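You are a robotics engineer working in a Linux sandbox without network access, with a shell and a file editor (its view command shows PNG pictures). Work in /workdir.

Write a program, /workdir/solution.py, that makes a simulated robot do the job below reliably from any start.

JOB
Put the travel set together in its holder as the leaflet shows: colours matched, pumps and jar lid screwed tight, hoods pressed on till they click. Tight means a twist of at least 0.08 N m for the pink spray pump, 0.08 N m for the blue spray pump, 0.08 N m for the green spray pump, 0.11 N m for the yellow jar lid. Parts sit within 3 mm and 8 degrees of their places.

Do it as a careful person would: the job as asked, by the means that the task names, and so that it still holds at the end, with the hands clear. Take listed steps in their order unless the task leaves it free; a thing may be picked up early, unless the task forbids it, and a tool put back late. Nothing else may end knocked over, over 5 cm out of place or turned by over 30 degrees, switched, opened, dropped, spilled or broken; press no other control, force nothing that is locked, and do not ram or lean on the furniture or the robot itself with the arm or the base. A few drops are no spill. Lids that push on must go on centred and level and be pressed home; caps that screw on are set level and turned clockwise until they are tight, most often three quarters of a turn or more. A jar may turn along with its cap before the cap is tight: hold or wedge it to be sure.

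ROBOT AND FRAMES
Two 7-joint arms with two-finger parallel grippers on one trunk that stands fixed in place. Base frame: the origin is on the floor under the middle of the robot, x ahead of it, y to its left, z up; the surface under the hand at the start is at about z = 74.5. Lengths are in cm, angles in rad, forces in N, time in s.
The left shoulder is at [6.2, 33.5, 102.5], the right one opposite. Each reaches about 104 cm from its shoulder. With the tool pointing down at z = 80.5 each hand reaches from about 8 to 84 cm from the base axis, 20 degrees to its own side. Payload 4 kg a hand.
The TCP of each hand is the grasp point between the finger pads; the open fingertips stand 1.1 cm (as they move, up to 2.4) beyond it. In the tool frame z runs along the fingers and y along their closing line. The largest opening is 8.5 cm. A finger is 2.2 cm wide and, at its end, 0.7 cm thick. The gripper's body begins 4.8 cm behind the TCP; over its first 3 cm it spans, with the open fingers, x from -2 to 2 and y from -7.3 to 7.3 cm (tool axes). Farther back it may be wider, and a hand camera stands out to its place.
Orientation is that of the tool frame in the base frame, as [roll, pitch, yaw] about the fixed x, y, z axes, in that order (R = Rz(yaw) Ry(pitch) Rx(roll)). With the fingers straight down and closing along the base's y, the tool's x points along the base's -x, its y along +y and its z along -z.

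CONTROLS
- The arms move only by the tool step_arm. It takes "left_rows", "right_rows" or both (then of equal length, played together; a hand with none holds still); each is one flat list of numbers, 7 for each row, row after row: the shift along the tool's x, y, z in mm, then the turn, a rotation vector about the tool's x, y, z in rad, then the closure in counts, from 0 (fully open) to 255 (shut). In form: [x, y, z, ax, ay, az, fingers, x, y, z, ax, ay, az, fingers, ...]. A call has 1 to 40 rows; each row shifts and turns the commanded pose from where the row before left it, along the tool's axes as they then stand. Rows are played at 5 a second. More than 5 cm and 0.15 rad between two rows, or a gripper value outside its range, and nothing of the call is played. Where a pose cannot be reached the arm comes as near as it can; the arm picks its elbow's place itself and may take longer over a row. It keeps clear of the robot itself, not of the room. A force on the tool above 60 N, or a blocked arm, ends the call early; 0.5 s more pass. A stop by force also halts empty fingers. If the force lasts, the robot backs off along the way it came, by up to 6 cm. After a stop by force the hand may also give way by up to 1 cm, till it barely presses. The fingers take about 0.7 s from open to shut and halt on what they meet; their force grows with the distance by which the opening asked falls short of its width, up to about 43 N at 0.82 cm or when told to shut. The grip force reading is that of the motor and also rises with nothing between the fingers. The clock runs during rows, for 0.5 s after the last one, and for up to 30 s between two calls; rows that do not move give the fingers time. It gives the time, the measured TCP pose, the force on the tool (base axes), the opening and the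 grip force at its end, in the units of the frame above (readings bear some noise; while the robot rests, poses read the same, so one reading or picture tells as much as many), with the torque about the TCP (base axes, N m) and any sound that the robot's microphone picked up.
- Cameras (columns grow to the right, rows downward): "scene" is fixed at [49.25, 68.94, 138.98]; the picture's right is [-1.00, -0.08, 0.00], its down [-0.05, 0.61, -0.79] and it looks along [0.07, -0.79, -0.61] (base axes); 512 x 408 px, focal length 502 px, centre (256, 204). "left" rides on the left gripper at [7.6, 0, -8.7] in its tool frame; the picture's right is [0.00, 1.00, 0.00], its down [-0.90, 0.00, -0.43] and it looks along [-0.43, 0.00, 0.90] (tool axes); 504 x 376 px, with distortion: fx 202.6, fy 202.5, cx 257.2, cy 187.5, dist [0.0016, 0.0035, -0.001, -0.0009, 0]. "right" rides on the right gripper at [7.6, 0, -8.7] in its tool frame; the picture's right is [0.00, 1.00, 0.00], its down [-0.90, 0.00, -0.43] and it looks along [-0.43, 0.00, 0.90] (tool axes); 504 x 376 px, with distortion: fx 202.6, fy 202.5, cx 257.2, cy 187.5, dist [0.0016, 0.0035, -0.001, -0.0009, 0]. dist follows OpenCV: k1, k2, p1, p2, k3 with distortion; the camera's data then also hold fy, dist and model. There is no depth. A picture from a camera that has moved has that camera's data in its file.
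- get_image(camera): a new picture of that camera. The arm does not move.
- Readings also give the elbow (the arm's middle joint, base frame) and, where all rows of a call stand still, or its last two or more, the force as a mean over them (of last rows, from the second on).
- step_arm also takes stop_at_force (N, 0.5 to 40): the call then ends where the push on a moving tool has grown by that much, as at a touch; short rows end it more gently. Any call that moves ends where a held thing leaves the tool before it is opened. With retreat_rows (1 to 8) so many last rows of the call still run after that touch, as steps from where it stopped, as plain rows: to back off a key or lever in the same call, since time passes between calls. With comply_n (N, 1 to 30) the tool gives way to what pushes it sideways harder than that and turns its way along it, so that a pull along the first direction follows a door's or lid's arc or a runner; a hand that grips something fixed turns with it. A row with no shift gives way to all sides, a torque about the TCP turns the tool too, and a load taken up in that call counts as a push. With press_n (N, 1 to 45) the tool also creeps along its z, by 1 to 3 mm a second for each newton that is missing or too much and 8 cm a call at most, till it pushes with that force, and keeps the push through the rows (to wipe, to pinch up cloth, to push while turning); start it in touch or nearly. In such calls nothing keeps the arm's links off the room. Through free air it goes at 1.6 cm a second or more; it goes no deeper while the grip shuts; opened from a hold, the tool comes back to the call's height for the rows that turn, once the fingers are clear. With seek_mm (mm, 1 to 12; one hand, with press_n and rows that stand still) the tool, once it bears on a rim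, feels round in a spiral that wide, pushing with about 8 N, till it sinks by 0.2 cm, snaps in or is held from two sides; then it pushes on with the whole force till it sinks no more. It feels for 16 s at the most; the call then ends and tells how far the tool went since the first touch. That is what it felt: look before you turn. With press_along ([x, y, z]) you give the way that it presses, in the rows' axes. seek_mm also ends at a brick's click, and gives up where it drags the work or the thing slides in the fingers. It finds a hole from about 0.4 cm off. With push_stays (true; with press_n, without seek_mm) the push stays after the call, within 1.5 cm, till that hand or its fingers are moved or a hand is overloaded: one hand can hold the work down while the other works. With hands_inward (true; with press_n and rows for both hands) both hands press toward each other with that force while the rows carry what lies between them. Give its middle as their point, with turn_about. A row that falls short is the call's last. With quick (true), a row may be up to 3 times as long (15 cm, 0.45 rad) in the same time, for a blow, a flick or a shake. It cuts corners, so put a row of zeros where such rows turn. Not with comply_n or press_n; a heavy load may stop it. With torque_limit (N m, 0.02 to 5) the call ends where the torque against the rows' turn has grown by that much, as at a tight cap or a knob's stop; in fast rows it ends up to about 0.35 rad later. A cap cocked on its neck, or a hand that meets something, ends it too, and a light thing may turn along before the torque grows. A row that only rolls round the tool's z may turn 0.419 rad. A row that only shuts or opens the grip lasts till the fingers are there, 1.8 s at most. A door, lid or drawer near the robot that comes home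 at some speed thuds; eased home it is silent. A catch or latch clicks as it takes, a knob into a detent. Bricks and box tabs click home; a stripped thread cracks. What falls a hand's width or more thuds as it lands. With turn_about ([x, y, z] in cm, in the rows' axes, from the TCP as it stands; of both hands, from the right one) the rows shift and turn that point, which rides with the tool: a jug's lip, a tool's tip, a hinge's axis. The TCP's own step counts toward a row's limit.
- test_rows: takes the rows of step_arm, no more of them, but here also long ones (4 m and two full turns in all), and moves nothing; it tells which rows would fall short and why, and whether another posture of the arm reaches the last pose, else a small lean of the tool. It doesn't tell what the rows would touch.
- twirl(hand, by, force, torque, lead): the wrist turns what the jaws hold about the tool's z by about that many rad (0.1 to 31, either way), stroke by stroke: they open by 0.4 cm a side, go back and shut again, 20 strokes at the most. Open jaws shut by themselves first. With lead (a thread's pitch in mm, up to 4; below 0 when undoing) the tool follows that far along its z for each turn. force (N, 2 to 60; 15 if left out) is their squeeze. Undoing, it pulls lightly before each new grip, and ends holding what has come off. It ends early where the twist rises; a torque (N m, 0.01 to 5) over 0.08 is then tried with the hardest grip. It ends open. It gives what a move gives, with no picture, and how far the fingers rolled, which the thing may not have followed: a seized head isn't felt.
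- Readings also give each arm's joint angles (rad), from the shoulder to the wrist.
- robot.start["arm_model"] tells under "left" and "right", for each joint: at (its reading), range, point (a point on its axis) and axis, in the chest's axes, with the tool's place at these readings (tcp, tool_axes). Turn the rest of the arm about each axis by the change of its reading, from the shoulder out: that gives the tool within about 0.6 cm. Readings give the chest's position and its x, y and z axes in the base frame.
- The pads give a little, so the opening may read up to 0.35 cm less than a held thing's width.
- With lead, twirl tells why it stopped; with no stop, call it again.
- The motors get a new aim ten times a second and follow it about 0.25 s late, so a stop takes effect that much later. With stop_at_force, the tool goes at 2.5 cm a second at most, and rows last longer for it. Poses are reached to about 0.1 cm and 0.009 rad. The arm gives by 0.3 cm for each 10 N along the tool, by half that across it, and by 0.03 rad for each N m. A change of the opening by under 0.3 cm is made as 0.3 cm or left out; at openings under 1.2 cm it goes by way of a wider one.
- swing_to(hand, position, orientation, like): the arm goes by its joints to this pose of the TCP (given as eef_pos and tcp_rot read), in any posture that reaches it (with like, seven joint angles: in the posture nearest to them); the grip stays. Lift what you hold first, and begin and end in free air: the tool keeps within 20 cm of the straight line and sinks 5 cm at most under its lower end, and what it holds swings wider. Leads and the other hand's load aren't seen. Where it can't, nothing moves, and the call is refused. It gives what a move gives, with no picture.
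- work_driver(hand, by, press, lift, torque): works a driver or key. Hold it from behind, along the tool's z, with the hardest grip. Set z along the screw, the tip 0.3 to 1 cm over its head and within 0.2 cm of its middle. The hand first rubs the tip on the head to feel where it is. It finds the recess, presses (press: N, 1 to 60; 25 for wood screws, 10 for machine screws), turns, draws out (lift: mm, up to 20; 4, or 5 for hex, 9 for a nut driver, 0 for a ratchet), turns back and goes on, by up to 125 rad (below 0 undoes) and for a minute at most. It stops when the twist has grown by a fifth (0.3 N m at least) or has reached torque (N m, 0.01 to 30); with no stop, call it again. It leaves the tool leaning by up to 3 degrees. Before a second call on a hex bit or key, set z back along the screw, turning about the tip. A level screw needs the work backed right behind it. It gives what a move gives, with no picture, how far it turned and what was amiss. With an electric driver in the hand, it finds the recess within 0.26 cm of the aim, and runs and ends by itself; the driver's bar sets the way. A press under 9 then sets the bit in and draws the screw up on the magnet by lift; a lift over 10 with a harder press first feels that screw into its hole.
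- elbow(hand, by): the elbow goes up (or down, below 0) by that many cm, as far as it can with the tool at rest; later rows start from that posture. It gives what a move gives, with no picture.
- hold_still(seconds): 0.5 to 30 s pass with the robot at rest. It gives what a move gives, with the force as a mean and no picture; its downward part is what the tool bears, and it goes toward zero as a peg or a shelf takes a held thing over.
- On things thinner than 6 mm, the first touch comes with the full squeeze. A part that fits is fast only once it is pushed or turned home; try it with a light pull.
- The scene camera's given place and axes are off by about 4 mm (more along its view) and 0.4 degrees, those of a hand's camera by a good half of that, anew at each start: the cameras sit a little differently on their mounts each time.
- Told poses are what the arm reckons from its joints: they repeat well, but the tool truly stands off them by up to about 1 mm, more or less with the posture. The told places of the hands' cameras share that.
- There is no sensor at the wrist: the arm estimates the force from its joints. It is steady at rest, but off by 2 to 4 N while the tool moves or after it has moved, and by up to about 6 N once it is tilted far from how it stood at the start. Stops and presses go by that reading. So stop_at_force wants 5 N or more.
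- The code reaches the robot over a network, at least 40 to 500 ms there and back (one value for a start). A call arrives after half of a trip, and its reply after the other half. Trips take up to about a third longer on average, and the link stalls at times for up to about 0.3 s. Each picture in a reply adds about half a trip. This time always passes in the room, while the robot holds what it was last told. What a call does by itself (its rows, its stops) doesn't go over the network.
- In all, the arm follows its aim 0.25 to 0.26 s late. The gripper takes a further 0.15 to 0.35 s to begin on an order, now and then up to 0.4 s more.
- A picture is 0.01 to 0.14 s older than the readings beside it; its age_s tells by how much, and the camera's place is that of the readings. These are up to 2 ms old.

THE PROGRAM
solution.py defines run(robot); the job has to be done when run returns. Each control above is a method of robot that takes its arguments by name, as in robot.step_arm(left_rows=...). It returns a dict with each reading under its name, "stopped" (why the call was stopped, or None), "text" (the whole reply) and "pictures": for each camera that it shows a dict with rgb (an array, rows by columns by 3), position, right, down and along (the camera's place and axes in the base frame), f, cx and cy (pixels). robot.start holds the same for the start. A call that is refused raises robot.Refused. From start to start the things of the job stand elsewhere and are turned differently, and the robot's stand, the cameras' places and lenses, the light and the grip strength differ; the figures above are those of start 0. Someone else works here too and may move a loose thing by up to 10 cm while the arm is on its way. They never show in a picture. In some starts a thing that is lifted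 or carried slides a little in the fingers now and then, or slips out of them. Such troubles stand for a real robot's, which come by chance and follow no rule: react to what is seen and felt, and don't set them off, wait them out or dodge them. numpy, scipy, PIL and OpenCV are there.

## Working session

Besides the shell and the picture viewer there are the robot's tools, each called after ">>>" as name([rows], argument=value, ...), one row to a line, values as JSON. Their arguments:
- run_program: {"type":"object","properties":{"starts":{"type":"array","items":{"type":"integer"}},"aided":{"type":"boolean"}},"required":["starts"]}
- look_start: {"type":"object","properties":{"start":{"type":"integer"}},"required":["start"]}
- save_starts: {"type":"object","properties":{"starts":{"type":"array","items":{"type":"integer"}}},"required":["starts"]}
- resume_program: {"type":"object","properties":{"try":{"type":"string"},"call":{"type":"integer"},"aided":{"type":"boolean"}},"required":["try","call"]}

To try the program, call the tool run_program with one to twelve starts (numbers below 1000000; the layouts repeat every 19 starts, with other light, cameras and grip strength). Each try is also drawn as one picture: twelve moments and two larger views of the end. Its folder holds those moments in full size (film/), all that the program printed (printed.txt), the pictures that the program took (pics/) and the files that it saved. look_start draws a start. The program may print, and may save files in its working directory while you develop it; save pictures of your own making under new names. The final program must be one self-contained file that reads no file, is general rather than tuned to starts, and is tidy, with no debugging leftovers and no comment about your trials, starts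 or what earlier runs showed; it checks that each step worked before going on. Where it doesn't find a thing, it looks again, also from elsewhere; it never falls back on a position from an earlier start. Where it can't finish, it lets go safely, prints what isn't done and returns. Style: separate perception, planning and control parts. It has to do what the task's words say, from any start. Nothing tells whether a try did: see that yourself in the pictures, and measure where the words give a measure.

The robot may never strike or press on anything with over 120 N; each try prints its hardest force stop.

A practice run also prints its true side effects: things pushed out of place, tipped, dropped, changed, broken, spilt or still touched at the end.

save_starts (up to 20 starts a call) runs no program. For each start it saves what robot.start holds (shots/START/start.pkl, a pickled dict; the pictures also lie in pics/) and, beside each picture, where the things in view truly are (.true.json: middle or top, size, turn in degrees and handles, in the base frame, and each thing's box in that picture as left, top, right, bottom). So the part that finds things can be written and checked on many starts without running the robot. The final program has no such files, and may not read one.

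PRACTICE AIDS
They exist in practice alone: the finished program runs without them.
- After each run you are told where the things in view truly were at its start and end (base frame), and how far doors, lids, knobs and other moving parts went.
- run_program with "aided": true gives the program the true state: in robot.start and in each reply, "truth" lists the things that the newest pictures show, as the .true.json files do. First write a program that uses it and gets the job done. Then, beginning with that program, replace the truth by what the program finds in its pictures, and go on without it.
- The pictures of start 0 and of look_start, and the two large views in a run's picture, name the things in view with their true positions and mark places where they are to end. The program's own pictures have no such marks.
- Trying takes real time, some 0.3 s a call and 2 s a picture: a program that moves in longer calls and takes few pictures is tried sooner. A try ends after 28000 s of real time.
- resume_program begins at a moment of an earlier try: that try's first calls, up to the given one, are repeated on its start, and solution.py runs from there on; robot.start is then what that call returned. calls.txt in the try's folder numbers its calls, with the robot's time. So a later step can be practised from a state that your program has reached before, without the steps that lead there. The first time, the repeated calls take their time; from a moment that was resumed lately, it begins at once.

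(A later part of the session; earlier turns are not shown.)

```bash
cd /workdir && cat dev/e2.py; cat runs/002*/printed.txt | cut -c1-400 | head -40; echo; for r in 004 006 012 013; do echo "## $r"; cat runs/${r}_*/printed.txt | cut -c1-260 | head -70; done
```

```text
CP=np.array([7.6,0,-8.7]); CA=np.array([-0.432,0,0.902])
def look(b,h,target,dist,yaw,tilt,tag,up=0):
    R=down(yaw,tilt); p=np.array(target)-R@(CP+CA*dist)+R@np.array([-up,0,0])
    b.move(h,p,R); b.pic(h,tag)
def run(robot):
    b=Bot(robot)
    T={t['name']:t for t in robot.start['truth']}
    print(T.keys())
    L=T.get('travel set leaflet'); print(L)
    b.move('left',[55,10,105],down(180))
    for y,z in[(5,93),(-12,93),(5,84),(-12,84)]:
        look(b,'left',[86 if z>90 else 81,y-2,z],21,180,-30,'leaf',-1.5)
    b.move('left',[55,10,105],down(180))
    h=T['travel set holder']['centre']
    look(b,'left',[h[0],h[1],77.1],17,174,25,'holder')
    b.move('left',[50,10,100],down(180))
    c=T['pink travel bottle']['centre']
    look(b,'left',[c[0],c[1],82],16,180,25,'bottle')
    b.move('left',[50,20,100],down(180))
    c=T['yellow travel jar']['centre']
    look(b,'left',[c[0],c[1],79],15,180,25,'jar')
    b.move('left',[50,20,100],down(180))
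    c=T['pink spray pump']['centre']
    b.move('right',[45,-38,95],down(180))
    look(b,'right',c,15,180,25,'pump')
    b.move('right',[45,-38,95],down(180))
    c=T['green pump hood']['centre']
    look(b,'right',c,15,180,25,'hood')
    b.move('right',[45,-38,95],down(180))
    b.save()
/workdir/runs/002_start0 2 ['Refused', '__class__', '__copy__', '__deepcopy__', '__delattr__', '__dict__', '__dir__', '__doc__', '__eq__', '__firstlineno__', '__format__', '__ge__', '__getattr__', '__getattribute__', '__getstate__', '__gt__', '__hash__', '__init__', '__init_subclass__', '__le__', '__lt__', '__module__', '__ne__', '__new__', '__reduce__', '__reduce_ex__', '__repr__', '__setattr__',
dict_keys(['stopped', 'text', 'clock', 'left_eef_pos', 'left_tcp_rot', 'left_force', 'left_torque', 'left_finger_gap', 'left_gripper_force', 'left_joint angles', 'left_elbow', 'right_eef_pos', 'right_tcp_rot', 'right_force', 'right_torque', 'right_finger_gap', 'right_gripper_force', 'right_joint angles', 'right_elbow', 'chest position', 'chest axes', 'truth', 'pictures', 'arm_model'])
[{'name': 'travel set holder', 'centre': [54.0, -9.0, 75.8], 'size': [23.2, 6.8, 2.6], 'yaw': -96.0, 'tilt': 0, 'foot_top_z': [74.5, 77.1]}, {'name': 'pink travel bottle', 'centre': [44.2, 9.8, 78.7], 'size': [3.2, 3.2, 8.4], 'yaw': 131.0, 'tilt': 0, 'foot_top_z': [74.5, 82.9]}, {'name': 'blue travel bottle', 'centre': [59.9, 9.9, 79.5], 'size': [3.2, 3.2, 8.4], 'yaw': 178.0, 'tilt': 0, 'foot_top_
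move left [ 55.  15. 100.] err [-0.03 -0.02  0.  ] 0.002 F [0.8, 1.2, 0.7] t 1.4
1.2993316650390625 dict_keys(['stopped', 'text', 'clock', 'left_eef_pos', 'left_tcp_rot', 'left_force', 'left_torque', 'left_finger_gap', 'left_gripper_force', 'left_joint angles', 'left_elbow', 'right_eef_pos', 'right_tcp_rot', 'right_force', 'right_torque', 'right_finger_gap', 'right_gripper_force', 'right_joint angles', 'right_elbow', "left joints allow a turn about the tool's z of", 'chest pos
clock: 1.4
left_eef_pos: [54.97, 14.98, 100.0]
left_tcp_rot: [-3.14, 0.0, 3.141]
left_force: [0.8, 1.2, 0.7]
left_torque: [-0.16, 0.01, 0.02]
left_finger_gap: 8.51
left_gripper_force: 0.1
left_joint angles: [0.143, 0.572, -0.365, 1.264, 0.197, 1.34, 2.642]
left_elbow: [28.39, 30.28, 138.01]
right_eef_pos: [43.29, -42.47, 106.56]
right_tcp_rot: [-3.142, 0.0, 3.141]
right_force: [0.5, -0.7, -0.2]
right_torque: [0.09, 0.14, 0.02]
right_finger_gap: 8.51
right_gripper_force: 0.0
right_joint angles: [0.588, 0.272, 1.1, 1.616, -0.246, 1.403, -2.604]
right_elbow: [16.3, -27.2, 142.9]
left joints allow a turn about the tool's z of: [0.873, -6.283]
chest position: [-0.03, 0.0, 102.49]
chest axes: [[1.0, 0.0, 0.0001], [0.0, 1.0, 0.0], [-0.0001, 0.0, 1.0]]
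0.5606894493103027 dict_keys(['stopped', 'text', 'taken', 'truth', 'pictures'])
taken
{'stopped': None, 'text': 'left hand would fall short: row 2, 3 (row 2: joint 6, 7 at its end (1 is at the shoulder); short by 0.1 cm and 1.798 rad; no clear posture reaches the last pose from here)', 'left hand would fall short': 'row 2, 3 (row 2: joint 6, 7 at its end (1 is at the shoulder); short by 0.1 cm and 1.798 rad; no clear posture reaches the last pose from here)', 'truth': [{'name': 'tr
move left [ 62.   0. 100.] err [ 0.08  0.   -0.05] 0.009 F [-0.2, 2.0, 0.2] t 3.6
move left [ 62.   0. 100.] err [-0.01 -0.02  0.15] 0.007 F [1.4, 1.4, 0.5] t 5.4
move left [55. -9. 88.] err [ 0.   -0.01 -0.16] 0.004 F [0.4, 1.5, -0.5] t 7.1
move left [55. -9. 82.] err [-0.03  0.03  0.03] 0.002 F [0.8, 1.8, 0.4] t 8.4
move left [55. -9. 92.] err [-0.02 -0.02 -0.01] 0.004 F [1.4, 0.8, 0.2] t 9.9
move left [54. 10. 90.] err [-0.09 -0.02  0.01] 0.007 F [-0.1, 0.0, 1.4] t 11.6
move left [56. 24. 85.] err [-0.06  0.09  0.04] 0.004 F [-0.3, 1.8, 0.6] t 13.4
grip left 50 gap 6.83 force 0.0 t 15.2
grip left 100 gap 5.24 force 0.1 t 16.5
grip left 150 gap 3.53 force 0.2 t 17.8
grip left 200 gap 1.85 force 0.1 t 19.3
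grip left 230 gap 0.87 force 0.0 t 20.6

## 004
move left [44.2  9.8 95. ] err [-0.02 -0.04  0.04] 0.003 F [2.2, 0.6, -1.3] t 1.9
hold t 3.6 p [44.19, 9.77, 95.02] F [2.0, 0.5, -1.3] T [-0.16, 0.3, 0.04] gap 8.51 gf 0.1 {}
zero t 4.5 p [44.2, 9.77, 95.02] F [2.0, 0.5, -1.3] T [-0.17, 0.3, 0.04] gap 8.51 gf 0.1 {}
1mm t 5.4 p [44.21, 9.78, 94.9] F [1.3, 1.6, -0.8] T [-0.36, 0.19, -0.01] gap 8.51 gf 0.1 {}
1mm t 6.3 p [44.19, 9.78, 94.79] F [1.4, 2.2, -1.3] T [-0.41, 0.23, 0.11] gap 8.51 gf 0.1 {}
1mm t 7.2 p [44.21, 9.78, 94.66] F [0.8, 1.9, -1.7] T [-0.36, 0.09, 0.05] gap 8.51 gf 0.1 {}
move left [44.2  9.8 95. ] err [ 0.   -0.03  0.05] 0.003 F [0.9, 2.2, -1.6] t 8.2
grip left 90 gap 5.52 force 0.2 t 9.7
move left [44.2  9.8 81.6] err [-0.02 -0.02  0.  ] 0.001 F [1.3, 1.3, -0.4] t 11.2
grip left 255 gap 3.19 force 42.6 t 12.6
grip t 12.6 p [44.09, 9.84, 81.6] F [0.6, 0.6, 0.5] T [-0.14, 0.05, 0.11] gap 3.19 gf 42.6 {}
   truth {'name': 'pink travel bottle', 'centre': [44.1, 9.9, 78.7], 'yaw': 131.0, 'tilt': 0, 'foot_top_z': [74.5, 82.9]}
move left [44.2  9.8 92. ] err [ 0.1  -0.01  0.02] 0.0 F [1.9, 0.4, -0.8] t 14.1
 t 14.1 p [44.3, 9.79, 92.02] F [1.9, 0.4, -0.8] T [-0.05, 0.21, 0.06] gap 3.19 gf 42.9 {}
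move left [54.9 -0.4 92. ] err [-0.01 -0.05 -0.08] 0.002 F [1.1, 0.2, -0.3] t 16.3
move left [54.9 -0.4 85.5] err [0.06 0.06 0.02] 0.005 F [0.6, 0.6, 0.7] t 17.3
   truth {'name': 'travel set holder', 'centre': [54.0, -9.0, 75.8], 'yaw': -96.0, 'tilt': 0, 'foot_top_z': [74.5, 77.1]}
   truth {'name': 'pink travel bottle', 'centre': [55.0, -0.3, 82.6], 'yaw': 84.0, 'tilt': 0, 'foot_top_z': [78.4, 86.8]}
STOP stopped in row 10 (left hand): the force on the tool changed by as much as was asked; the commanded pose now lies on the row's line, as far along as the tool got
move left [54.9 -0.4 81. ] err [-0.15  0.04  1.09] 0.002 F [2.4, 0.3, 0.7] t 20.3
ins t 20.3 p [54.75, -0.41, 82.09] F [2.4, 0.3, 0.7] T [-0.1, 0.28, -0.05] gap 3.19 gf 42.6 {'stopped': "stopped in row 10 (left hand): the force on the tool changed by as much as was asked; the commanded pose now lies on the row's line, as far along as the to
   truth {'name': 'travel set holder', 'centre': [54.0, -9.0, 75.8], 'yaw': -96.0, 'tilt': 0, 'foot_top_z': [74.5, 77.1]}
   truth {'name': 'pink travel bottle', 'centre': [54.8, -0.4, 79.2], 'yaw': 84.0, 'tilt': 0, 'foot_top_z': [75.0, 83.4]}
grip left 120 gap 4.48 force 0.2 t 22.0
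move left [54.9 -0.4 92. ] err [ 0.11  0.01 -0.01] 0.007 F [0.8, 1.0, 0.2] t 23.3
   truth {'name': 'travel set holder', 'centre': [54.0, -9.0, 75.8], 'yaw': -96.0, 'tilt': 0, 'foot_top_z': [74.5, 77.1]}
   truth {'name': 'pink travel bottle', 'centre': [54.8, -0.4, 79.2], 'yaw': 84.0, 'tilt': 0, 'foot_top_z': [75.0, 83.4]}
move left [59.2 26.9 92. ] err [ 0.05 -0.01  0.14] 0.003 F [-0.4, 1.0, 0.1] t 25.6
grip left 60 gap 6.47 force 0.0 t 27.1
move left [59.2 26.9 79.2] err [-0.04  0.02  0.02] 0.0 F [1.7, 1.4, 0.8] t 28.6
grip left 255 gap 4.0 force 42.7 t 30.6
grip t 30.6 p [59.21, 26.96, 79.24] F [1.1, 1.9, 0.1] T [-0.3, 0.02, 0.01] gap 4.0 gf 42.7 {}
move left [59.2 26.9 90. ] err [-0.02 -0.02  0.04] 0.0 F [1.5, 1.0, -1.1] t 32.0
move left [ 53.1 -17.4  90. ] err [-0.03 -0.01 -0.11] 0.007 F [-0.1, 2.6, 0.4] t 35.4
move left [ 53.1 -17.4  82. ] err [ 0.04 -0.09  0.08] 0.005 F [1.8, 1.5, 0.2] t 36.5
   truth {'name': 'travel set holder', 'centre': [54.0, -9.0, 75.8], 'yaw': -96.0, 'tilt': 0, 'foot_top_z': [74.5, 77.1]}
   truth {'name': 'yellow travel jar', 'centre': [53.2, -17.4, 80.3], 'yaw': 174.0, 'tilt': 0, 'foot_top_z': [78.1, 82.4]}
   truth {'name': 'yellow jar lid', 'centre': [48.4, 19.9, 75.6], 'yaw': 31.0, 'tilt': 12, 'foot_top_z': [74.3, 76.8]}
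STOP stopped in row 8 (left hand): the force on the tool changed by as much as was asked; the commanded pose now lies on the row's line, as far along as the tool got
move left [ 53.1 -17.4  77.5] err [-0.    0.05  1.88] 0.002 F [0.1, 0.8, 1.6] t 39.0
ins t 39.0 p [53.12, -17.3, 79.38] F [0.1, 0.8, 1.6] T [-0.05, -0.05, 0.16] gap 4.0 gf 42.5 {'stopped': "stopped in row 8 (left hand): the force on the tool changed by as much as was asked; the commanded pose now lies on the row's line, as far along as the too
grip left 90 gap 5.52 force 0.1 t 40.3
move left [ 53.1 -17.4  90. ] err [-0.04 -0.01  0.04] 0.001 F [1.3, 1.6, -1.8] t 41.6
   truth {'name': 'travel set holder', 'centre': [54.0, -9.0, 75.8], 'yaw': -96.0, 'tilt': 0, 'foot_top_z': [74.5, 77.1]}
   truth {'name': 'yellow travel jar', 'centre': [53.2, -17.3, 77.1], 'yaw': 174.0, 'tilt': 0, 'foot_top_z': [75.0, 79.3]}
   truth {'name': 'yellow jar lid', 'centre': [48.4, 19.9, 75.6], 'yaw': 31.0, 'tilt': 12, 'foot_top_z': [74.3, 76.8]}
move left [ 45.  25. 100.] err [-0.07 -0.06 -0.06] 0.003 F [-0.6, 0.8, 0.4] t 45.7
move right [ 40. -38. 100.] err [-0.04 -0.04 -0.09] 0.004 F [1.0, 1.0, -0.2] t 47.1
move right [ 40. -38. 100.] err [-0.14 -0.14  0.02] 0.295 F [0.1, 2.0, 1.2] t 50.0
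move right [ 40. -38. 100.] err [-0.23 -0.11  0.01] 2.025 F [0.6, 1.0, 0.5] t 50.8
grip right 120 gap 4.51 force 0.0 t 52.4
move right [ 38.6 -35.7  85.2] err [ 1.05 -2.43 14.62] 2.097 F [1.4, 1.5, -1.2] t 53.2
STOP stopped in row 6 (right hand): the force on the tool changed by as much as was asked; the commanded pose now lies on the row's line, as far along as the tool got
move right [ 38.6 -35.7  77.2] err [ 0.04 -0.06  1.06] 0.002 F [2.8, 0.8, 1.4] t 63.3
 t 63.3 p [38.65, -35.8, 78.24] F [2.8, 0.8, 1.4] T [-0.1, 0.23, 0.07] gap 4.51 gf 0.6 {'stopped': "stopped in row 6 (right hand): the force on the tool changed by as much as was asked; the commanded pose now lies on the row's line, as far along as the tool go
grip right 255 gap 1.57 force 42.8 t 64.8
grip t 64.8 p [38.76, -35.82, 78.93] F [0.3, 0.3, 18.0] T [-0.01, 0.08, 0.02] gap 1.57 gf 42.8 {}
   truth {'name': 'pink spray pump', 'centre': [41.0, -35.6, 76.2], 'yaw': -122.0, 'tilt': 99, 'foot_top_z': [73.9, 78.4]}
   truth {'name': 'pink pump hood', 'centre': [54.1, -29.2, 76.6], 'yaw': -121.0, 'tilt': 0, 'foot_top_z': [75.3, 77.9]}
move right [ 38.6 -35.7  97.2] err [-0.13 -0.12 -0.68] 0.003 F [0.6, 0.8, -0.7] t 66.8
   truth {'name': 'pink spray pump', 'centre': [40.7, -35.7, 93.7], 'yaw': -122.0, 'tilt': 99, 'foot_top_z': [91.5, 95.9]}
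   truth {'name': 'pink pump hood', 'centre': [54.1, -29.2, 76.6], 'yaw': -121.0, 'tilt': 0, 'foot_top_z': [75.3, 77.9]}
off [-1.13137085e-01  2.07346087e-15  1.83778720e+00]
move right [ 48.7 -16.1  96.4] err [-0.06 -0.   -0.06] 0.004 F [0.4, 1.2, 0.3] t 72.1
move right [53.7 -1.1 96.4] err [ 0.01  0.03 -0.02] 0.002 F [-0.5, 1.1, 1.5] t 74.4
move right [53.7 -1.1 92.6] err [ 0.08 -0.01  0.06] 0.004 F [1.1, 1.3, 2.5] t 75.3
   truth {'name': 'pink travel bottle', 'centre': [54.8, -0.4, 79.2], 'yaw': 84.0, 'tilt': 0, 'foot_top_z': [75.0, 83.4]}
   truth {'name': 'pink spray pump', 'centre': [54.4, 1.8, 90.7], 'yaw': -136.0, 'tilt': 95, 'foot_top_z': [88.5, 93.0]}
   truth {'name': 'pink pump hood', 'centre': [54.1, -29.2, 76.6], 'yaw': -121.0, 'tilt': 0, 'foot_top_z': [75.3, 77.9]}
## 006
STOP t 60.3 p [53.78, -11.14, 82.1] F [1.0, 0.9, 2.5] Tz 0.19 gap 3.19 gf 42.6 {'stopped in row 10 (left hand)': "the force on the tool changed by as much as was asked; the commanded pose now lies on the row's line, as far along as the tool got"}
   T green travel bottle [53.8, -11.1, 79.2] -97.0 0
down t 80.3 p [43.58, -45.79, 77.21] F [1.1, 1.3, 0.6] Tz 0.12 gap 4.23 gf 0.0 
grip t 82.3 p [43.57, -45.79, 77.24] F [1.0, 1.2, 0.7] Tz 0.12 gap 2.55 gf 43.0 
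   T green spray pump [42.8, -42.7, 75.8] 3.0 90
   T green spray pump [42.9, -42.8, 90.8] 21.0 90
   T green travel bottle [53.8, -11.1, 79.2] -97.0 0
   T green spray pump [53.8, -11.1, 89.7] -160.0 0
in1 t 94.3 p [52.42, -11.67, 88.64] F [-0.2, 0.5, 1.4] Tz -0.01 gap 2.55 gf 42.7 
   T green travel bottle [53.8, -11.1, 79.2] -97.0 0
   T green spray pump [53.8, -11.1, 85.5] -160.0 0
STOP t 99.9 p [52.5, -11.66, 84.66] F [1.1, 2.1, 0.7] Tz -0.05 gap 2.55 gf 43.3 {'stopped in row 23 (right hand)': "the force on the tool changed by as much as was asked; the commanded pose now lies on the row's line, as far along as the tool got"}
in2 t 99.9 p [52.5, -11.66, 84.66] F [1.1, 2.1, 0.7] Tz -0.05 gap 2.55 gf 43.3 {'stopped in row 23 (right hand)': "the force on the tool changed by as much as was asked; the commanded pose now lies on the row's line, as far along as the tool got"}
   T green travel bottle [53.8, -11.1, 79.2] -96.0 0
   T green spray pump [53.9, -11.1, 81.5] -160.0 1
 t 101.5 p [52.49, -11.66, 84.65] F [1.0, 2.3, 0.3] Tz -0.07 gap 3.84 gf 0.1 
   T green travel bottle [53.8, -11.1, 79.2] -96.0 0
   T green spray pump [53.8, -11.1, 81.4] -160.0 0
   T green travel bottle [53.8, -11.1, 79.2] -96.0 0
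   T green spray pump [53.8, -11.1, 81.4] -160.0 0
## 012
[ 54.15 -11.3   84.58]
grip t 280.6 p [46.4, -25.74, 77.27] F [0.2, 2.7, 1.7] Tz -0.14 gap 2.32 gf 43.0 
   T green pump hood [46.7, -27.1, 75.7] -169.0 90
   T green pump hood [46.6, -27.2, 93.7] -168.0 90
   T green spray pump [53.8, -11.0, 80.9] -162.0 0
   T green pump hood [53.8, -10.9, 87.8] 57.0 0
STOP t 297.6 p [52.33, -11.48, 86.62] F [0.1, 1.0, 2.5] Tz -0.03 gap 2.32 gf 43.1 {'stopped in row 18 (right hand)': "the force on the tool changed by as much as was asked; the commanded pose now lies on the row's line, as far along as the tool got"}
in t 297.6 p [52.33, -11.48, 86.62] F [0.1, 1.0, 2.5] Tz -0.03 gap 2.32 gf 43.1 {'stopped in row 18 (right hand)': "the force on the tool changed by as much as was asked; the commanded pose now lies on the row's line, as far along as the tool got"}
   T green spray pump [53.8, -11.0, 80.9] -161.0 1
   T green pump hood [53.8, -10.9, 85.2] 57.0 0
   T green spray pump [53.8, -11.0, 80.9] -161.0 0
   T green pump hood [53.8, -11.0, 85.2] 54.0 0
   T green spray pump [53.8, -11.0, 80.9] -161.0 0
   T green pump hood [53.8, -11.0, 85.2] 54.0 0
STOP t 313.9 p [53.86, -11.01, 88.86] F [1.1, 0.6, 2.5] Tz -0.19 gap 0.0 gf 32.6 {'stopped in row 14 (right hand)': "the force on the tool changed by as much as was asked; the commanded pose now lies on the row's line, as far along as the tool got"}
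touch t 313.9 p [53.86, -11.01, 88.86] F [1.1, 0.6, 2.5] Tz -0.19 gap 0.0 gf 32.6 {'stopped in row 14 (right hand)': "the force on the tool changed by as much as was asked; the commanded pose now lies on the row's line, as far along as the tool got"}
   T green spray pump [53.8, -11.0, 80.9] -161.0 0
   T green pump hood [53.8, -11.0, 85.2] 54.0 0
press 4 t 315.6 p [53.87, -10.99, 88.85] F [0.9, 0.5, 3.8] Tz -0.18 gap 0.0 gf 32.9 
   T green pump hood [53.8, -11.0, 85.2] 54.0 0
press 8 t 317.1 p [53.91, -10.96, 88.83] F [-0.2, -0.1, 8.5] Tz -0.19 gap 0.0 gf 33.1 
   T green pump hood [53.9, -11.0, 85.2] 54.0 1
press 12 t 318.6 p [53.9, -10.94, 88.8] F [-0.2, -0.5, 11.5] Tz -0.18 gap 0.0 gf 32.6 
   T green pump hood [53.9, -11.0, 85.2] 54.0 1
press 16 t 320.1 p [53.91, -10.87, 88.74] F [-0.4, 0.8, 15.6] Tz -0.18 gap 0.0 gf 32.9 
   T green pump hood [53.9, -11.0, 85.1] 54.0 3
press 20 t 321.6 p [53.89, -10.95, 88.7] F [-1.9, -0.1, 19.7] Tz -0.16 gap 0.0 gf 32.9 {'heard': 'snap'}
   T green pump hood [53.9, -11.0, 85.1] 54.0 1
press 26 t 323.1 p [53.93, -10.9, 88.68] F [-3.1, -0.7, 26.2] Tz -0.13 gap 0.0 gf 33.5 
   T green pump hood [53.9, -10.9, 85.1] 54.0 1
press 32 t 324.5 p [54.0, -10.87, 88.68] F [-4.6, -1.4, 32.7] Tz -0.13 gap 0.0 gf 33.3 
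   T green pump hood [54.0, -10.9, 85.1] 54.0 1
press 40 t 326.0 p [54.01, -10.86, 88.67] F [-6.7, -1.3, 40.1] Tz -0.15 gap 0.0 gf 32.4 
   T green pump hood [54.0, -10.9, 85.1] 54.0 1
   T green spray pump [53.9, -11.0, 80.9] -159.0 0
   T green pump hood [53.9, -11.0, 85.1] 54.0 0
## 013
grip t 337.4 p [48.05, 19.91, 77.54] F [1.0, 2.5, 0.1] Tz 0.02 gap 4.17 gf 42.3 
   T yellow jar lid [48.4, 19.9, 89.5] 30.0 12
   T yellow travel jar [53.2, -17.2, 77.1] 174.0 0
   T yellow jar lid [53.3, -17.1, 80.9] 162.0 1
STOP t 348.9 p [53.23, -17.17, 81.57] F [0.2, 0.0, 1.4] Tz 0.15 gap 4.17 gf 42.4 {'stopped in row 11 (left hand)': "the force on the tool changed by as much as was asked; the commanded pose now lies on the row's line, as far along as the tool got"}
[ 53.23 -17.17  81.57]
   T yellow travel jar [53.3, -17.2, 77.2] 174.0 0
   T yellow jar lid [53.3, -17.2, 79.6] 162.0 0
0 yaw -136 z 81.47 h -96 j 174 l 82 z 79.5 tilt 0 [-0.1, 1.0, 11.6] 0.17 0.22 
1 yaw -61 z 80.65 h -96 j 176 l 77 z 79.5 tilt 0 [-0.4, 1.5, 2.0] 0.02 -0.08 {'stopped in row 3 (left hand)': 'the torque grew by the amount asked; the commanded'}
2 yaw -111 z 80.67 h -96 j 174 l 22 z 79.4 tilt 0 [1.2, 0.0, 0.5] 0.09 0.06 {'stopped in row 15 (left hand)': 'the torque grew by the amount asked; the commanded'}
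3 yaw -77 z 80.66 h -96 j 175 l 1 z 79.4 tilt 0 [-0.2, 1.0, 0.9] 0.1 0.0 {'stopped in row 7 (left hand)': 'the torque grew by the amount asked; the commanded'}
4 yaw -60 z 80.66 h -96 j 176 l -3 z 79.4 tilt 0 [-0.4, 2.1, 0.8] -0.05 -0.01 {'stopped in row 3 (left hand)': 'the torque grew by the amount asked; the commanded'}
5 yaw -59 z 80.65 h -96 j 176 l -7 z 79.4 tilt 0 [-0.3, 1.9, -1.1] 0.14 0.0 {'stopped in row 3 (left hand)': 'the torque grew by the amount asked; the commanded'}
6 yaw -68 z 80.67 h -96 j 175 l -20 z 79.4 tilt 0 [0.1, 1.5, 1.0] 0.04 0.04 {'stopped in row 4 (left hand)': 'the torque grew by the amount asked; the commanded'}
7 yaw -66 z 80.67 h -96 j 175 l -31 z 79.4 tilt 0 [0.4, 0.8, 0.1] -0.08 0.07 {'stopped in row 3 (left hand)': 'the torque grew by the amount asked; the commanded'}
8 yaw -66 z 80.66 h -96 j 175 l -41 z 79.4 tilt 0 [-0.2, 1.2, -0.4] -0.07 0.13 {'stopped in row 3 (left hand)': 'the torque grew by the amount asked; the commanded'}
9 yaw -58 z 80.67 h -96 j 175 l -43 z 79.4 tilt 0 [0.1, 1.0, 0.0] 0.05 0.07 {'stopped in row 3 (left hand)': 'the torque grew by the amount asked; the commanded'}
10 yaw -59 z 80.68 h -96 j 175 l -47 z 79.4 tilt 0 [-0.1, 2.5, 0.7] 0.1 -0.05 {'stopped in row 3 (left hand)': 'the torque grew by the amount asked; the commanded'}
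11 yaw -65 z 80.68 h -96 j 176 l -56 z 79.4 tilt 0 [-1.2, 1.7, 1.7] 0.02 -0.12 {'stopped in row 4 (left hand)': 'the torque grew by the amount asked; the commanded'}
   T yellow travel jar [53.3, -17.3, 77.1] 176.0 0
   T yellow jar lid [53.3, -17.3, 79.4] -56.0 0
```

```bash
cd /workdir && grep -h "reach" runs/*/printed.txt | cut -c1-420 | head -8; echo; cat runs/014*/printed.txt | cut -c1-220; for r in 009 010 011; do echo "## $r"; cat runs/${r}_*/printed.txt | cut -c1-200 | head -34; done; tail -5 runs/016_start2/printed.txt; head -20 runs/016_start2/calls.txt | cut -c1-200
```

```text
{'stopped': None, 'text': 'left hand would fall short: row 2, 3 (row 2: joint 6, 7 at its end (1 is at the shoulder); short by 0.1 cm and 1.798 rad; no clear posture reaches the last pose from here)', 'left hand would fall short': 'row 2, 3 (row 2: joint 6, 7 at its end (1 is at the shoulder); short by 0.1 cm and 1.798 rad; no clear posture reaches the last pose from here)', 'truth': [{'name': 'travel set holder', 'c
down t 52.6 p [40.21, -37.94, 86.85] F [1.0, 1.7, 1.1] Tz -0.11 gap 4.2 gf 0.0 {'right hand out of reach, approached as f': 'row 15 (row 15: joint 4 at its end (1 is at the shoulder); short by 0.3 cm and 0.017 rad)'}
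156.19 hold -96 bot -98 pump -127 rel -29 z 80.9 t 204.3 p [53.75, -10.98, 84.77] F [0.4, -1.2, 11.8] Tz -0.16 gap 2.49 gf 42.8 {'right hand out of reach, approached as f': 'row 1 (row 1: joint 7 at its end (1 is at the shoulder); short by 0.0 cm and 0.017 rad)'}
156.19 hold -96 bot -97 pump -127 rel -30 z 80.9 t 205.2 p [53.75, -10.98, 84.77] F [0.5, -1.0, 11.6] Tz -0.16 gap 2.49 gf 43.4 {'right hand out of reach, approached as f': 'row 1 (row 1: joint 7 at its end (1 is at the shoulder); short by 0.0 cm and 0.035 rad)'}
156.19 hold -96 bot -97 pump -127 rel -30 z 80.9 t 206.1 p [53.75, -10.98, 84.77] F [0.7, -0.9, 11.9] Tz -0.17 gap 2.49 gf 43.3 {'right hand out of reach, approached as f': 'row 1 (row 1: joint 7 at its end (1 is at the shoulder); short by 0.0 cm and 0.035 rad)'}
156.19 hold -96 bot -97 pump -127 rel -30 z 80.9 t 207.0 p [53.75, -10.98, 84.77] F [0.7, -1.1, 12.4] Tz -0.17 gap 2.49 gf 43.2 {'right hand out of reach, approached as f': 'row 1 (row 1: joint 7 at its end (1 is at the shoulder); short by 0.0 cm and 0.035 rad)'}
156.19 hold -96 bot -97 pump -127 rel -30 z 80.9 t 207.8 p [53.75, -10.97, 84.77] F [0.8, -1.2, 12.6] Tz -0.17 gap 2.49 gf 42.7 {'right hand out of reach, approached as f': 'row 1 (row 1: joint 7 at its end (1 is at the shoulder); short by 0.0 cm and 0.035 rad)'}
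156.19 hold -96 bot -97 pump -127 rel -30 z 80.9 t 208.7 p [53.75, -10.97, 84.77] F [0.7, -1.0, 12.1] Tz -0.17 gap 2.49 gf 42.7 {'right hand out of reach, approached as f': 'row 1 (row 1: joint 7 at its end (1 is at the shoulder); short by 0.0 cm and 0.035 rad)'}

0.15 false 2
0.2 false 0
0.25 false 0
0.3 false 0
0 yaw -136 h -96 j 174 l 82 z 79.5 F 11.7 Tz 0.07  F2 11.2 [81.58 81.58 81.56 81.48 81.48]
1 yaw -136 h -96 j 174 l 3 z 79.4 F 12.2 Tz 0.02  F2 12.2 [80.73 80.77 80.75 80.68 80.69]
2 yaw -82 h -96 j 174 l -23 z 79.4 F 0.5 Tz 0.06 ['stopped in row 8 '] F2 0.0 [80.56 80.66 80.65 80.66 80.66]
3 yaw -136 h -96 j 174 l -103 z 79.3 F 10.4 Tz 0.14  F2 10.7 [81.48 81.49 81.49 81.42 81.41]
4 yaw -113 h -96 j 176 l -159 z 79.3 F 1.2 Tz 0.01 ['stopped in row 16'] F2 0.8 [80.59 80.72 80.71 80.67 80.67]
5 yaw -136 h -96 j 174 l 120 z 79.2 F 12.2 Tz 0.1  F2 12.1 [81.47 81.46 81.44 81.37 81.37]
6 yaw -66 h -96 j 174 l 109 z 79.2 F 1.5 Tz 0.09 ['stopped in row 4 '] F2 0.8 [80.46 80.65 80.65 80.66 80.66]
7 yaw -136 h -96 j 174 l 30 z 79.1 F 12.3 Tz -0.08  F2 12.7 [81.4  81.37 81.37 81.3  81.3 ]
8 yaw -65 h -96 j 174 l 23 z 79.1 F 1.7 Tz 0.04 ['stopped in row 3 '] F2 1.3 [80.43 80.65 80.65 80.65 80.64]
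   T yellow travel jar [53.3, -17.3, 77.1] 174.0 0
   T yellow jar lid [53.3, -17.3, 79.1] 23.0 0
## 009
grip t 201.5 p [53.76, -11.03, 84.81] F [1.5, 0.4, -0.3] Tz -0.18 gap 2.49 gf 42.9 
hold -96 bot -98 pump -127 rel -29 z 80.9
press t 203.4 p [53.78, -11.01, 84.77] F [-0.6, -0.3, 12.5] Tz -0.15 gap 2.49 gf 42.5 
156.19 hold -96 bot -98 pump -127 rel -29 z 80.9 t 204.3 p [53.75, -10.98, 84.77] F [0.4, -1.2, 11.8] Tz -0.16 gap 2.49 gf 42.8 {'right hand out of reach, approached as f': 'row 1 (row 1: joint 7 at i
156.19 hold -96 bot -97 pump -127 rel -30 z 80.9 t 205.2 p [53.75, -10.98, 84.77] F [0.5, -1.0, 11.6] Tz -0.16 gap 2.49 gf 43.4 {'right hand out of reach, approached as f': 'row 1 (row 1: joint 7 at i
156.19 hold -96 bot -97 pump -127 rel -30 z 80.9 t 206.1 p [53.75, -10.98, 84.77] F [0.7, -0.9, 11.9] Tz -0.17 gap 2.49 gf 43.3 {'right hand out of reach, approached as f': 'row 1 (row 1: joint 7 at i
156.19 hold -96 bot -97 pump -127 rel -30 z 80.9 t 207.0 p [53.75, -10.98, 84.77] F [0.7, -1.1, 12.4] Tz -0.17 gap 2.49 gf 43.2 {'right hand out of reach, approached as f': 'row 1 (row 1: joint 7 at i
156.19 hold -96 bot -97 pump -127 rel -30 z 80.9 t 207.8 p [53.75, -10.97, 84.77] F [0.8, -1.2, 12.6] Tz -0.17 gap 2.49 gf 42.7 {'right hand out of reach, approached as f': 'row 1 (row 1: joint 7 at i
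156.19 hold -96 bot -97 pump -127 rel -30 z 80.9 t 208.7 p [53.75, -10.97, 84.77] F [0.7, -1.0, 12.1] Tz -0.17 gap 2.49 gf 42.7 {'right hand out of reach, approached as f': 'row 1 (row 1: joint 7 at i
156.19 hold -96 bot -97 pump -127 rel -30 z 80.9 t 209.6 p [53.75, -10.97, 84.77] F [0.9, -1.1, 12.4] Tz -0.17 gap 2.49 gf 42.5 {'right hand out of reach, approached as f': 'row 1 (row 1: joint 7 at i
156.19 hold -96 bot -97 pump -127 rel -30 z 80.9 t 210.5 p [53.75, -10.97, 84.77] F [0.8, -0.7, 11.4] Tz -0.17 gap 2.49 gf 42.8 {'right hand out of reach, approached as f': 'row 1 (row 1: joint 7 at i
156.19 hold -96 bot -97 pump -127 rel -30 z 80.9 t 211.4 p [53.75, -10.97, 84.77] F [0.9, -0.8, 11.5] Tz -0.18 gap 2.49 gf 43.0 {'right hand out of reach, approached as f': 'row 1 (row 1: joint 7 at i
156.19 hold -96 bot -97 pump -127 rel -30 z 80.9 t 212.2 p [53.76, -10.97, 84.77] F [1.0, -0.7, 11.7] Tz -0.17 gap 2.49 gf 43.2 {'right hand out of reach, approached as f': 'row 1 (row 1: joint 7 at i
156.19 hold -96 bot -97 pump -127 rel -30 z 80.9 t 213.1 p [53.76, -10.97, 84.77] F [1.0, -0.8, 11.9] Tz -0.18 gap 2.49 gf 42.9 {'right hand out of reach, approached as f': 'row 1 (row 1: joint 7 at i
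156.19 hold -96 bot -97 pump -127 rel -30 z 80.9 t 214.0 p [53.76, -10.97, 84.77] F [0.9, -1.0, 12.6] Tz -0.19 gap 2.49 gf 42.7 {'right hand out of reach, approached as f': 'row 1 (row 1: joint 7 at i
156.19 hold -96 bot -97 pump -127 rel -30 z 80.9 t 214.9 p [53.76, -10.96, 84.77] F [1.0, -0.8, 12.1] Tz -0.18 gap 2.49 gf 43.6 {'right hand out of reach, approached as f': 'row 1 (row 1: joint 7 at i
156.19 hold -96 bot -97 pump -127 rel -30 z 80.9 t 215.8 p [53.76, -10.97, 84.77] F [1.1, -0.8, 11.9] Tz -0.18 gap 2.49 gf 43.2 {'right hand out of reach, approached as f': 'row 1 (row 1: joint 7 at i
156.19 hold -96 bot -97 pump -127 rel -30 z 80.9 t 216.7 p [53.76, -10.96, 84.77] F [1.0, -0.9, 12.4] Tz -0.17 gap 2.49 gf 42.8 {'right hand out of reach, approached as f': 'row 1 (row 1: joint 7 at i
156.19 hold -96 bot -97 pump -127 rel -30 z 80.9 t 217.5 p [53.76, -10.96, 84.77] F [1.0, -0.7, 11.8] Tz -0.17 gap 2.49 gf 42.8 {'right hand out of reach, approached as f': 'row 1 (row 1: joint 7 at i
156.19 hold -96 bot -97 pump -127 rel -30 z 80.9 t 218.4 p [53.76, -10.96, 84.77] F [1.2, -0.9, 12.2] Tz -0.18 gap 2.49 gf 42.3 {'right hand out of reach, approached as f': 'row 1 (row 1: joint 7 at i
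156.19 hold -96 bot -97 pump -127 rel -30 z 80.9 t 219.3 p [53.76, -10.96, 84.77] F [1.2, -0.6, 11.7] Tz -0.17 gap 2.49 gf 42.7 {'right hand out of reach, approached as f': 'row 1 (row 1: joint 7 at i
156.19 hold -96 bot -97 pump -127 rel -30 z 80.9 t 220.2 p [53.76, -10.96, 84.77] F [1.1, -0.9, 12.1] Tz -0.17 gap 2.49 gf 43.0 {'right hand out of reach, approached as f': 'row 1 (row 1: joint 7 at i
156.19 hold -96 bot -97 pump -127 rel -30 z 80.9 t 221.2 p [53.76, -10.96, 84.77] F [1.1, -0.7, 12.1] Tz -0.17 gap 2.49 gf 42.9 {'right hand out of reach, approached as f': 'row 1 (row 1: joint 7 at i
156.19 hold -96 bot -97 pump -127 rel -30 z 80.9 t 222.1 p [53.76, -10.96, 84.77] F [1.0, -0.6, 11.6] Tz -0.18 gap 2.49 gf 42.7 {'right hand out of reach, approached as f': 'row 1 (row 1: joint 7 at i
156.19 hold -96 bot -97 pump -127 rel -30 z 80.9 t 222.9 p [53.76, -10.96, 84.77] F [1.0, -0.6, 11.6] Tz -0.18 gap 2.49 gf 42.5 {'right hand out of reach, approached as f': 'row 1 (row 1: joint 7 at i
## 010
grip t 207.3 p [53.77, -11.11, 84.66] F [-0.1, 2.0, -0.5] Tz 0.06 gap 2.52 gf 42.4 
hold -96 bot -96 pump -83 rel 13 z 80.9
press t 209.2 p [53.86, -11.05, 84.62] F [-2.4, 0.4, 13.1] Tz 0.03 gap 2.52 gf 43.0 
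26.30 hold -96 bot -96 pump -86 rel 10 z 80.9 13.9 0.03  []
23.03 hold -96 bot -96 pump -90 rel 6 z 80.9 10.5 -0.02  []
19.71 hold -96 bot -96 pump -93 rel 3 z 80.9 13.1 -0.08  []
16.21 hold -96 bot -96 pump -97 rel -1 z 80.9 12.8 -0.06  []
12.66 hold -96 bot -96 pump -100 rel -4 z 80.9 15.1 -0.08  []
9.40 hold -96 bot -96 pump -103 rel -7 z 80.9 12.6 -0.02  []
6.02 hold -96 bot -96 pump -107 rel -11 z 80.9 10.0 -0.02  []
2.41 hold -96 bot -96 pump -110 rel -14 z 80.9 12.6 -0.02  []
-0.80 hold -96 bot -96 pump -113 rel -17 z 80.9 12.3 -0.06  []
-4.30 hold -96 bot -96 pump -117 rel -21 z 80.9 12.6 -0.07  []
-8.02 hold -96 bot -96 pump -121 rel -25 z 80.9 13.7 -0.05  []
-11.29 hold -96 bot -96 pump -124 rel -28 z 80.9 12.5 0.07  []
-14.78 hold -96 bot -96 pump -127 rel -31 z 80.9 10.7 0.17  []
-18.11 hold -96 bot -96 pump -131 rel -35 z 80.9 12.3 0.07  []
-21.60 hold -96 bot -96 pump -134 rel -38 z 80.9 12.3 0.11  []
-25.10 hold -96 bot -96 pump -138 rel -42 z 80.9 11.3 0.17  []
-28.48 hold -96 bot -96 pump -141 rel -45 z 80.9 11.8 0.22  []
-31.68 hold -96 bot -96 pump -144 rel -48 z 80.9 9.2 0.2  []
-35.18 hold -96 bot -96 pump -148 rel -52 z 80.9 12.0 0.2  []
-38.73 hold -96 bot -96 pump -151 rel -55 z 80.9 12.8 0.17  []
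-42.06 hold -96 bot -96 pump -154 rel -58 z 80.9 12.3 0.13  []
-45.72 hold -96 bot -96 pump -158 rel -62 z 80.9 11.5 0.17  []
## 011
grip t 240.7 p [53.82, -11.04, 85.06] F [2.1, 1.0, -1.1] Tz -0.06 gap 2.52 gf 42.7 
h -96 b -95 p -156 rel -61 z 80.9
press t 242.7 p [53.88, -11.02, 85.06] F [-2.2, -0.7, 15.3] Tz -0.03 gap 2.52 gf 42.7 
28.5 h -96 b -97 p -158 rel -61 z 80.9 16.5 0.07 
27.0 h -96 b -97 p -160 rel -63 z 80.9 14.9 0.13 
25.5 h -96 b -97 p -161 rel -64 z 80.9 16.4 0.25 
23.7 h -96 b -98 p -162 rel -64 z 80.9 15.5 0.27 
22.2 h -96 b -98 p -162 rel -64 z 80.9 12.1 0.48 
20.4 h -96 b -99 p -162 rel -63 z 80.9 14.6 0.43 
18.8 h -96 b -99 p -162 rel -63 z 80.9 15.1 0.43 
17.0 h -96 b -99 p -162 rel -63 z 80.9 13.3 0.43 
13.4 h -96 b -99 p -162 rel -63 z 80.9 14.3 0.18 
9.9 h -96 b -99 p -162 rel -63 z 80.9 15.3 0.19 
6.4 h -96 b -99 p -162 rel -63 z 80.9 14.5 0.16 
3.2 h -96 b -99 p -162 rel -63 z 80.9 13.6 0.28 
-0.1 h -96 b -99 p -162 rel -63 z 80.9 12.3 0.48 
-3.3 h -96 b -99 p -162 rel -63 z 80.9 15.2 0.47 
-7.2 h -96 b -99 p -162 rel -63 z 80.9 13.4 0.39 
-10.8 h -96 b -99 p -162 rel -63 z 80.9 14.5 0.28 
-13.7 h -96 b -99 p -162 rel -63 z 80.9 15.3 0.42 
-17.7 h -96 b -99 p -162 rel -63 z 80.9 15.2 0.4 
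-21.1 h -96 b -99 p -162 rel -63 z 80.9 13.8 0.39 
-24.2 h -96 b -99 p -162 rel -63 z 80.9 15.6 0.35 
-27.5 h -96 b -99 p -162 rel -63 z 80.9 15.8 0.46 
-31.0 h -96 b -99 p -162 rel -63 z 80.9 16.2 0.59 
-34.5 h -96 b -99 p -162 rel -63 z 80.9 15.9 0.51 
-37.8 h -96 b -99 p -162 rel -63 z 80.9 16.1 0.48 
survey 45.2 31.45464253425598
end 182.9 125.18887400627136
1 6.0 s step_arm
2 12.4 s step_arm
3 13.8 s step_arm
4 14.2 s get_image
5 19.9 s step_arm
6 20.4 s get_image
7 22.7 s step_arm
8 23.1 s get_image
9 26.2 s step_arm
10 26.7 s get_image
11 28.9 s step_arm
12 30.2 s step_arm
13 30.7 s get_image
14 36.4 s step_arm
15 36.9 s get_image
16 39.5 s step_arm
17 39.9 s get_image
18 42.5 s step_arm
19 43.0 s get_image
20 45.2 s step_arm
```

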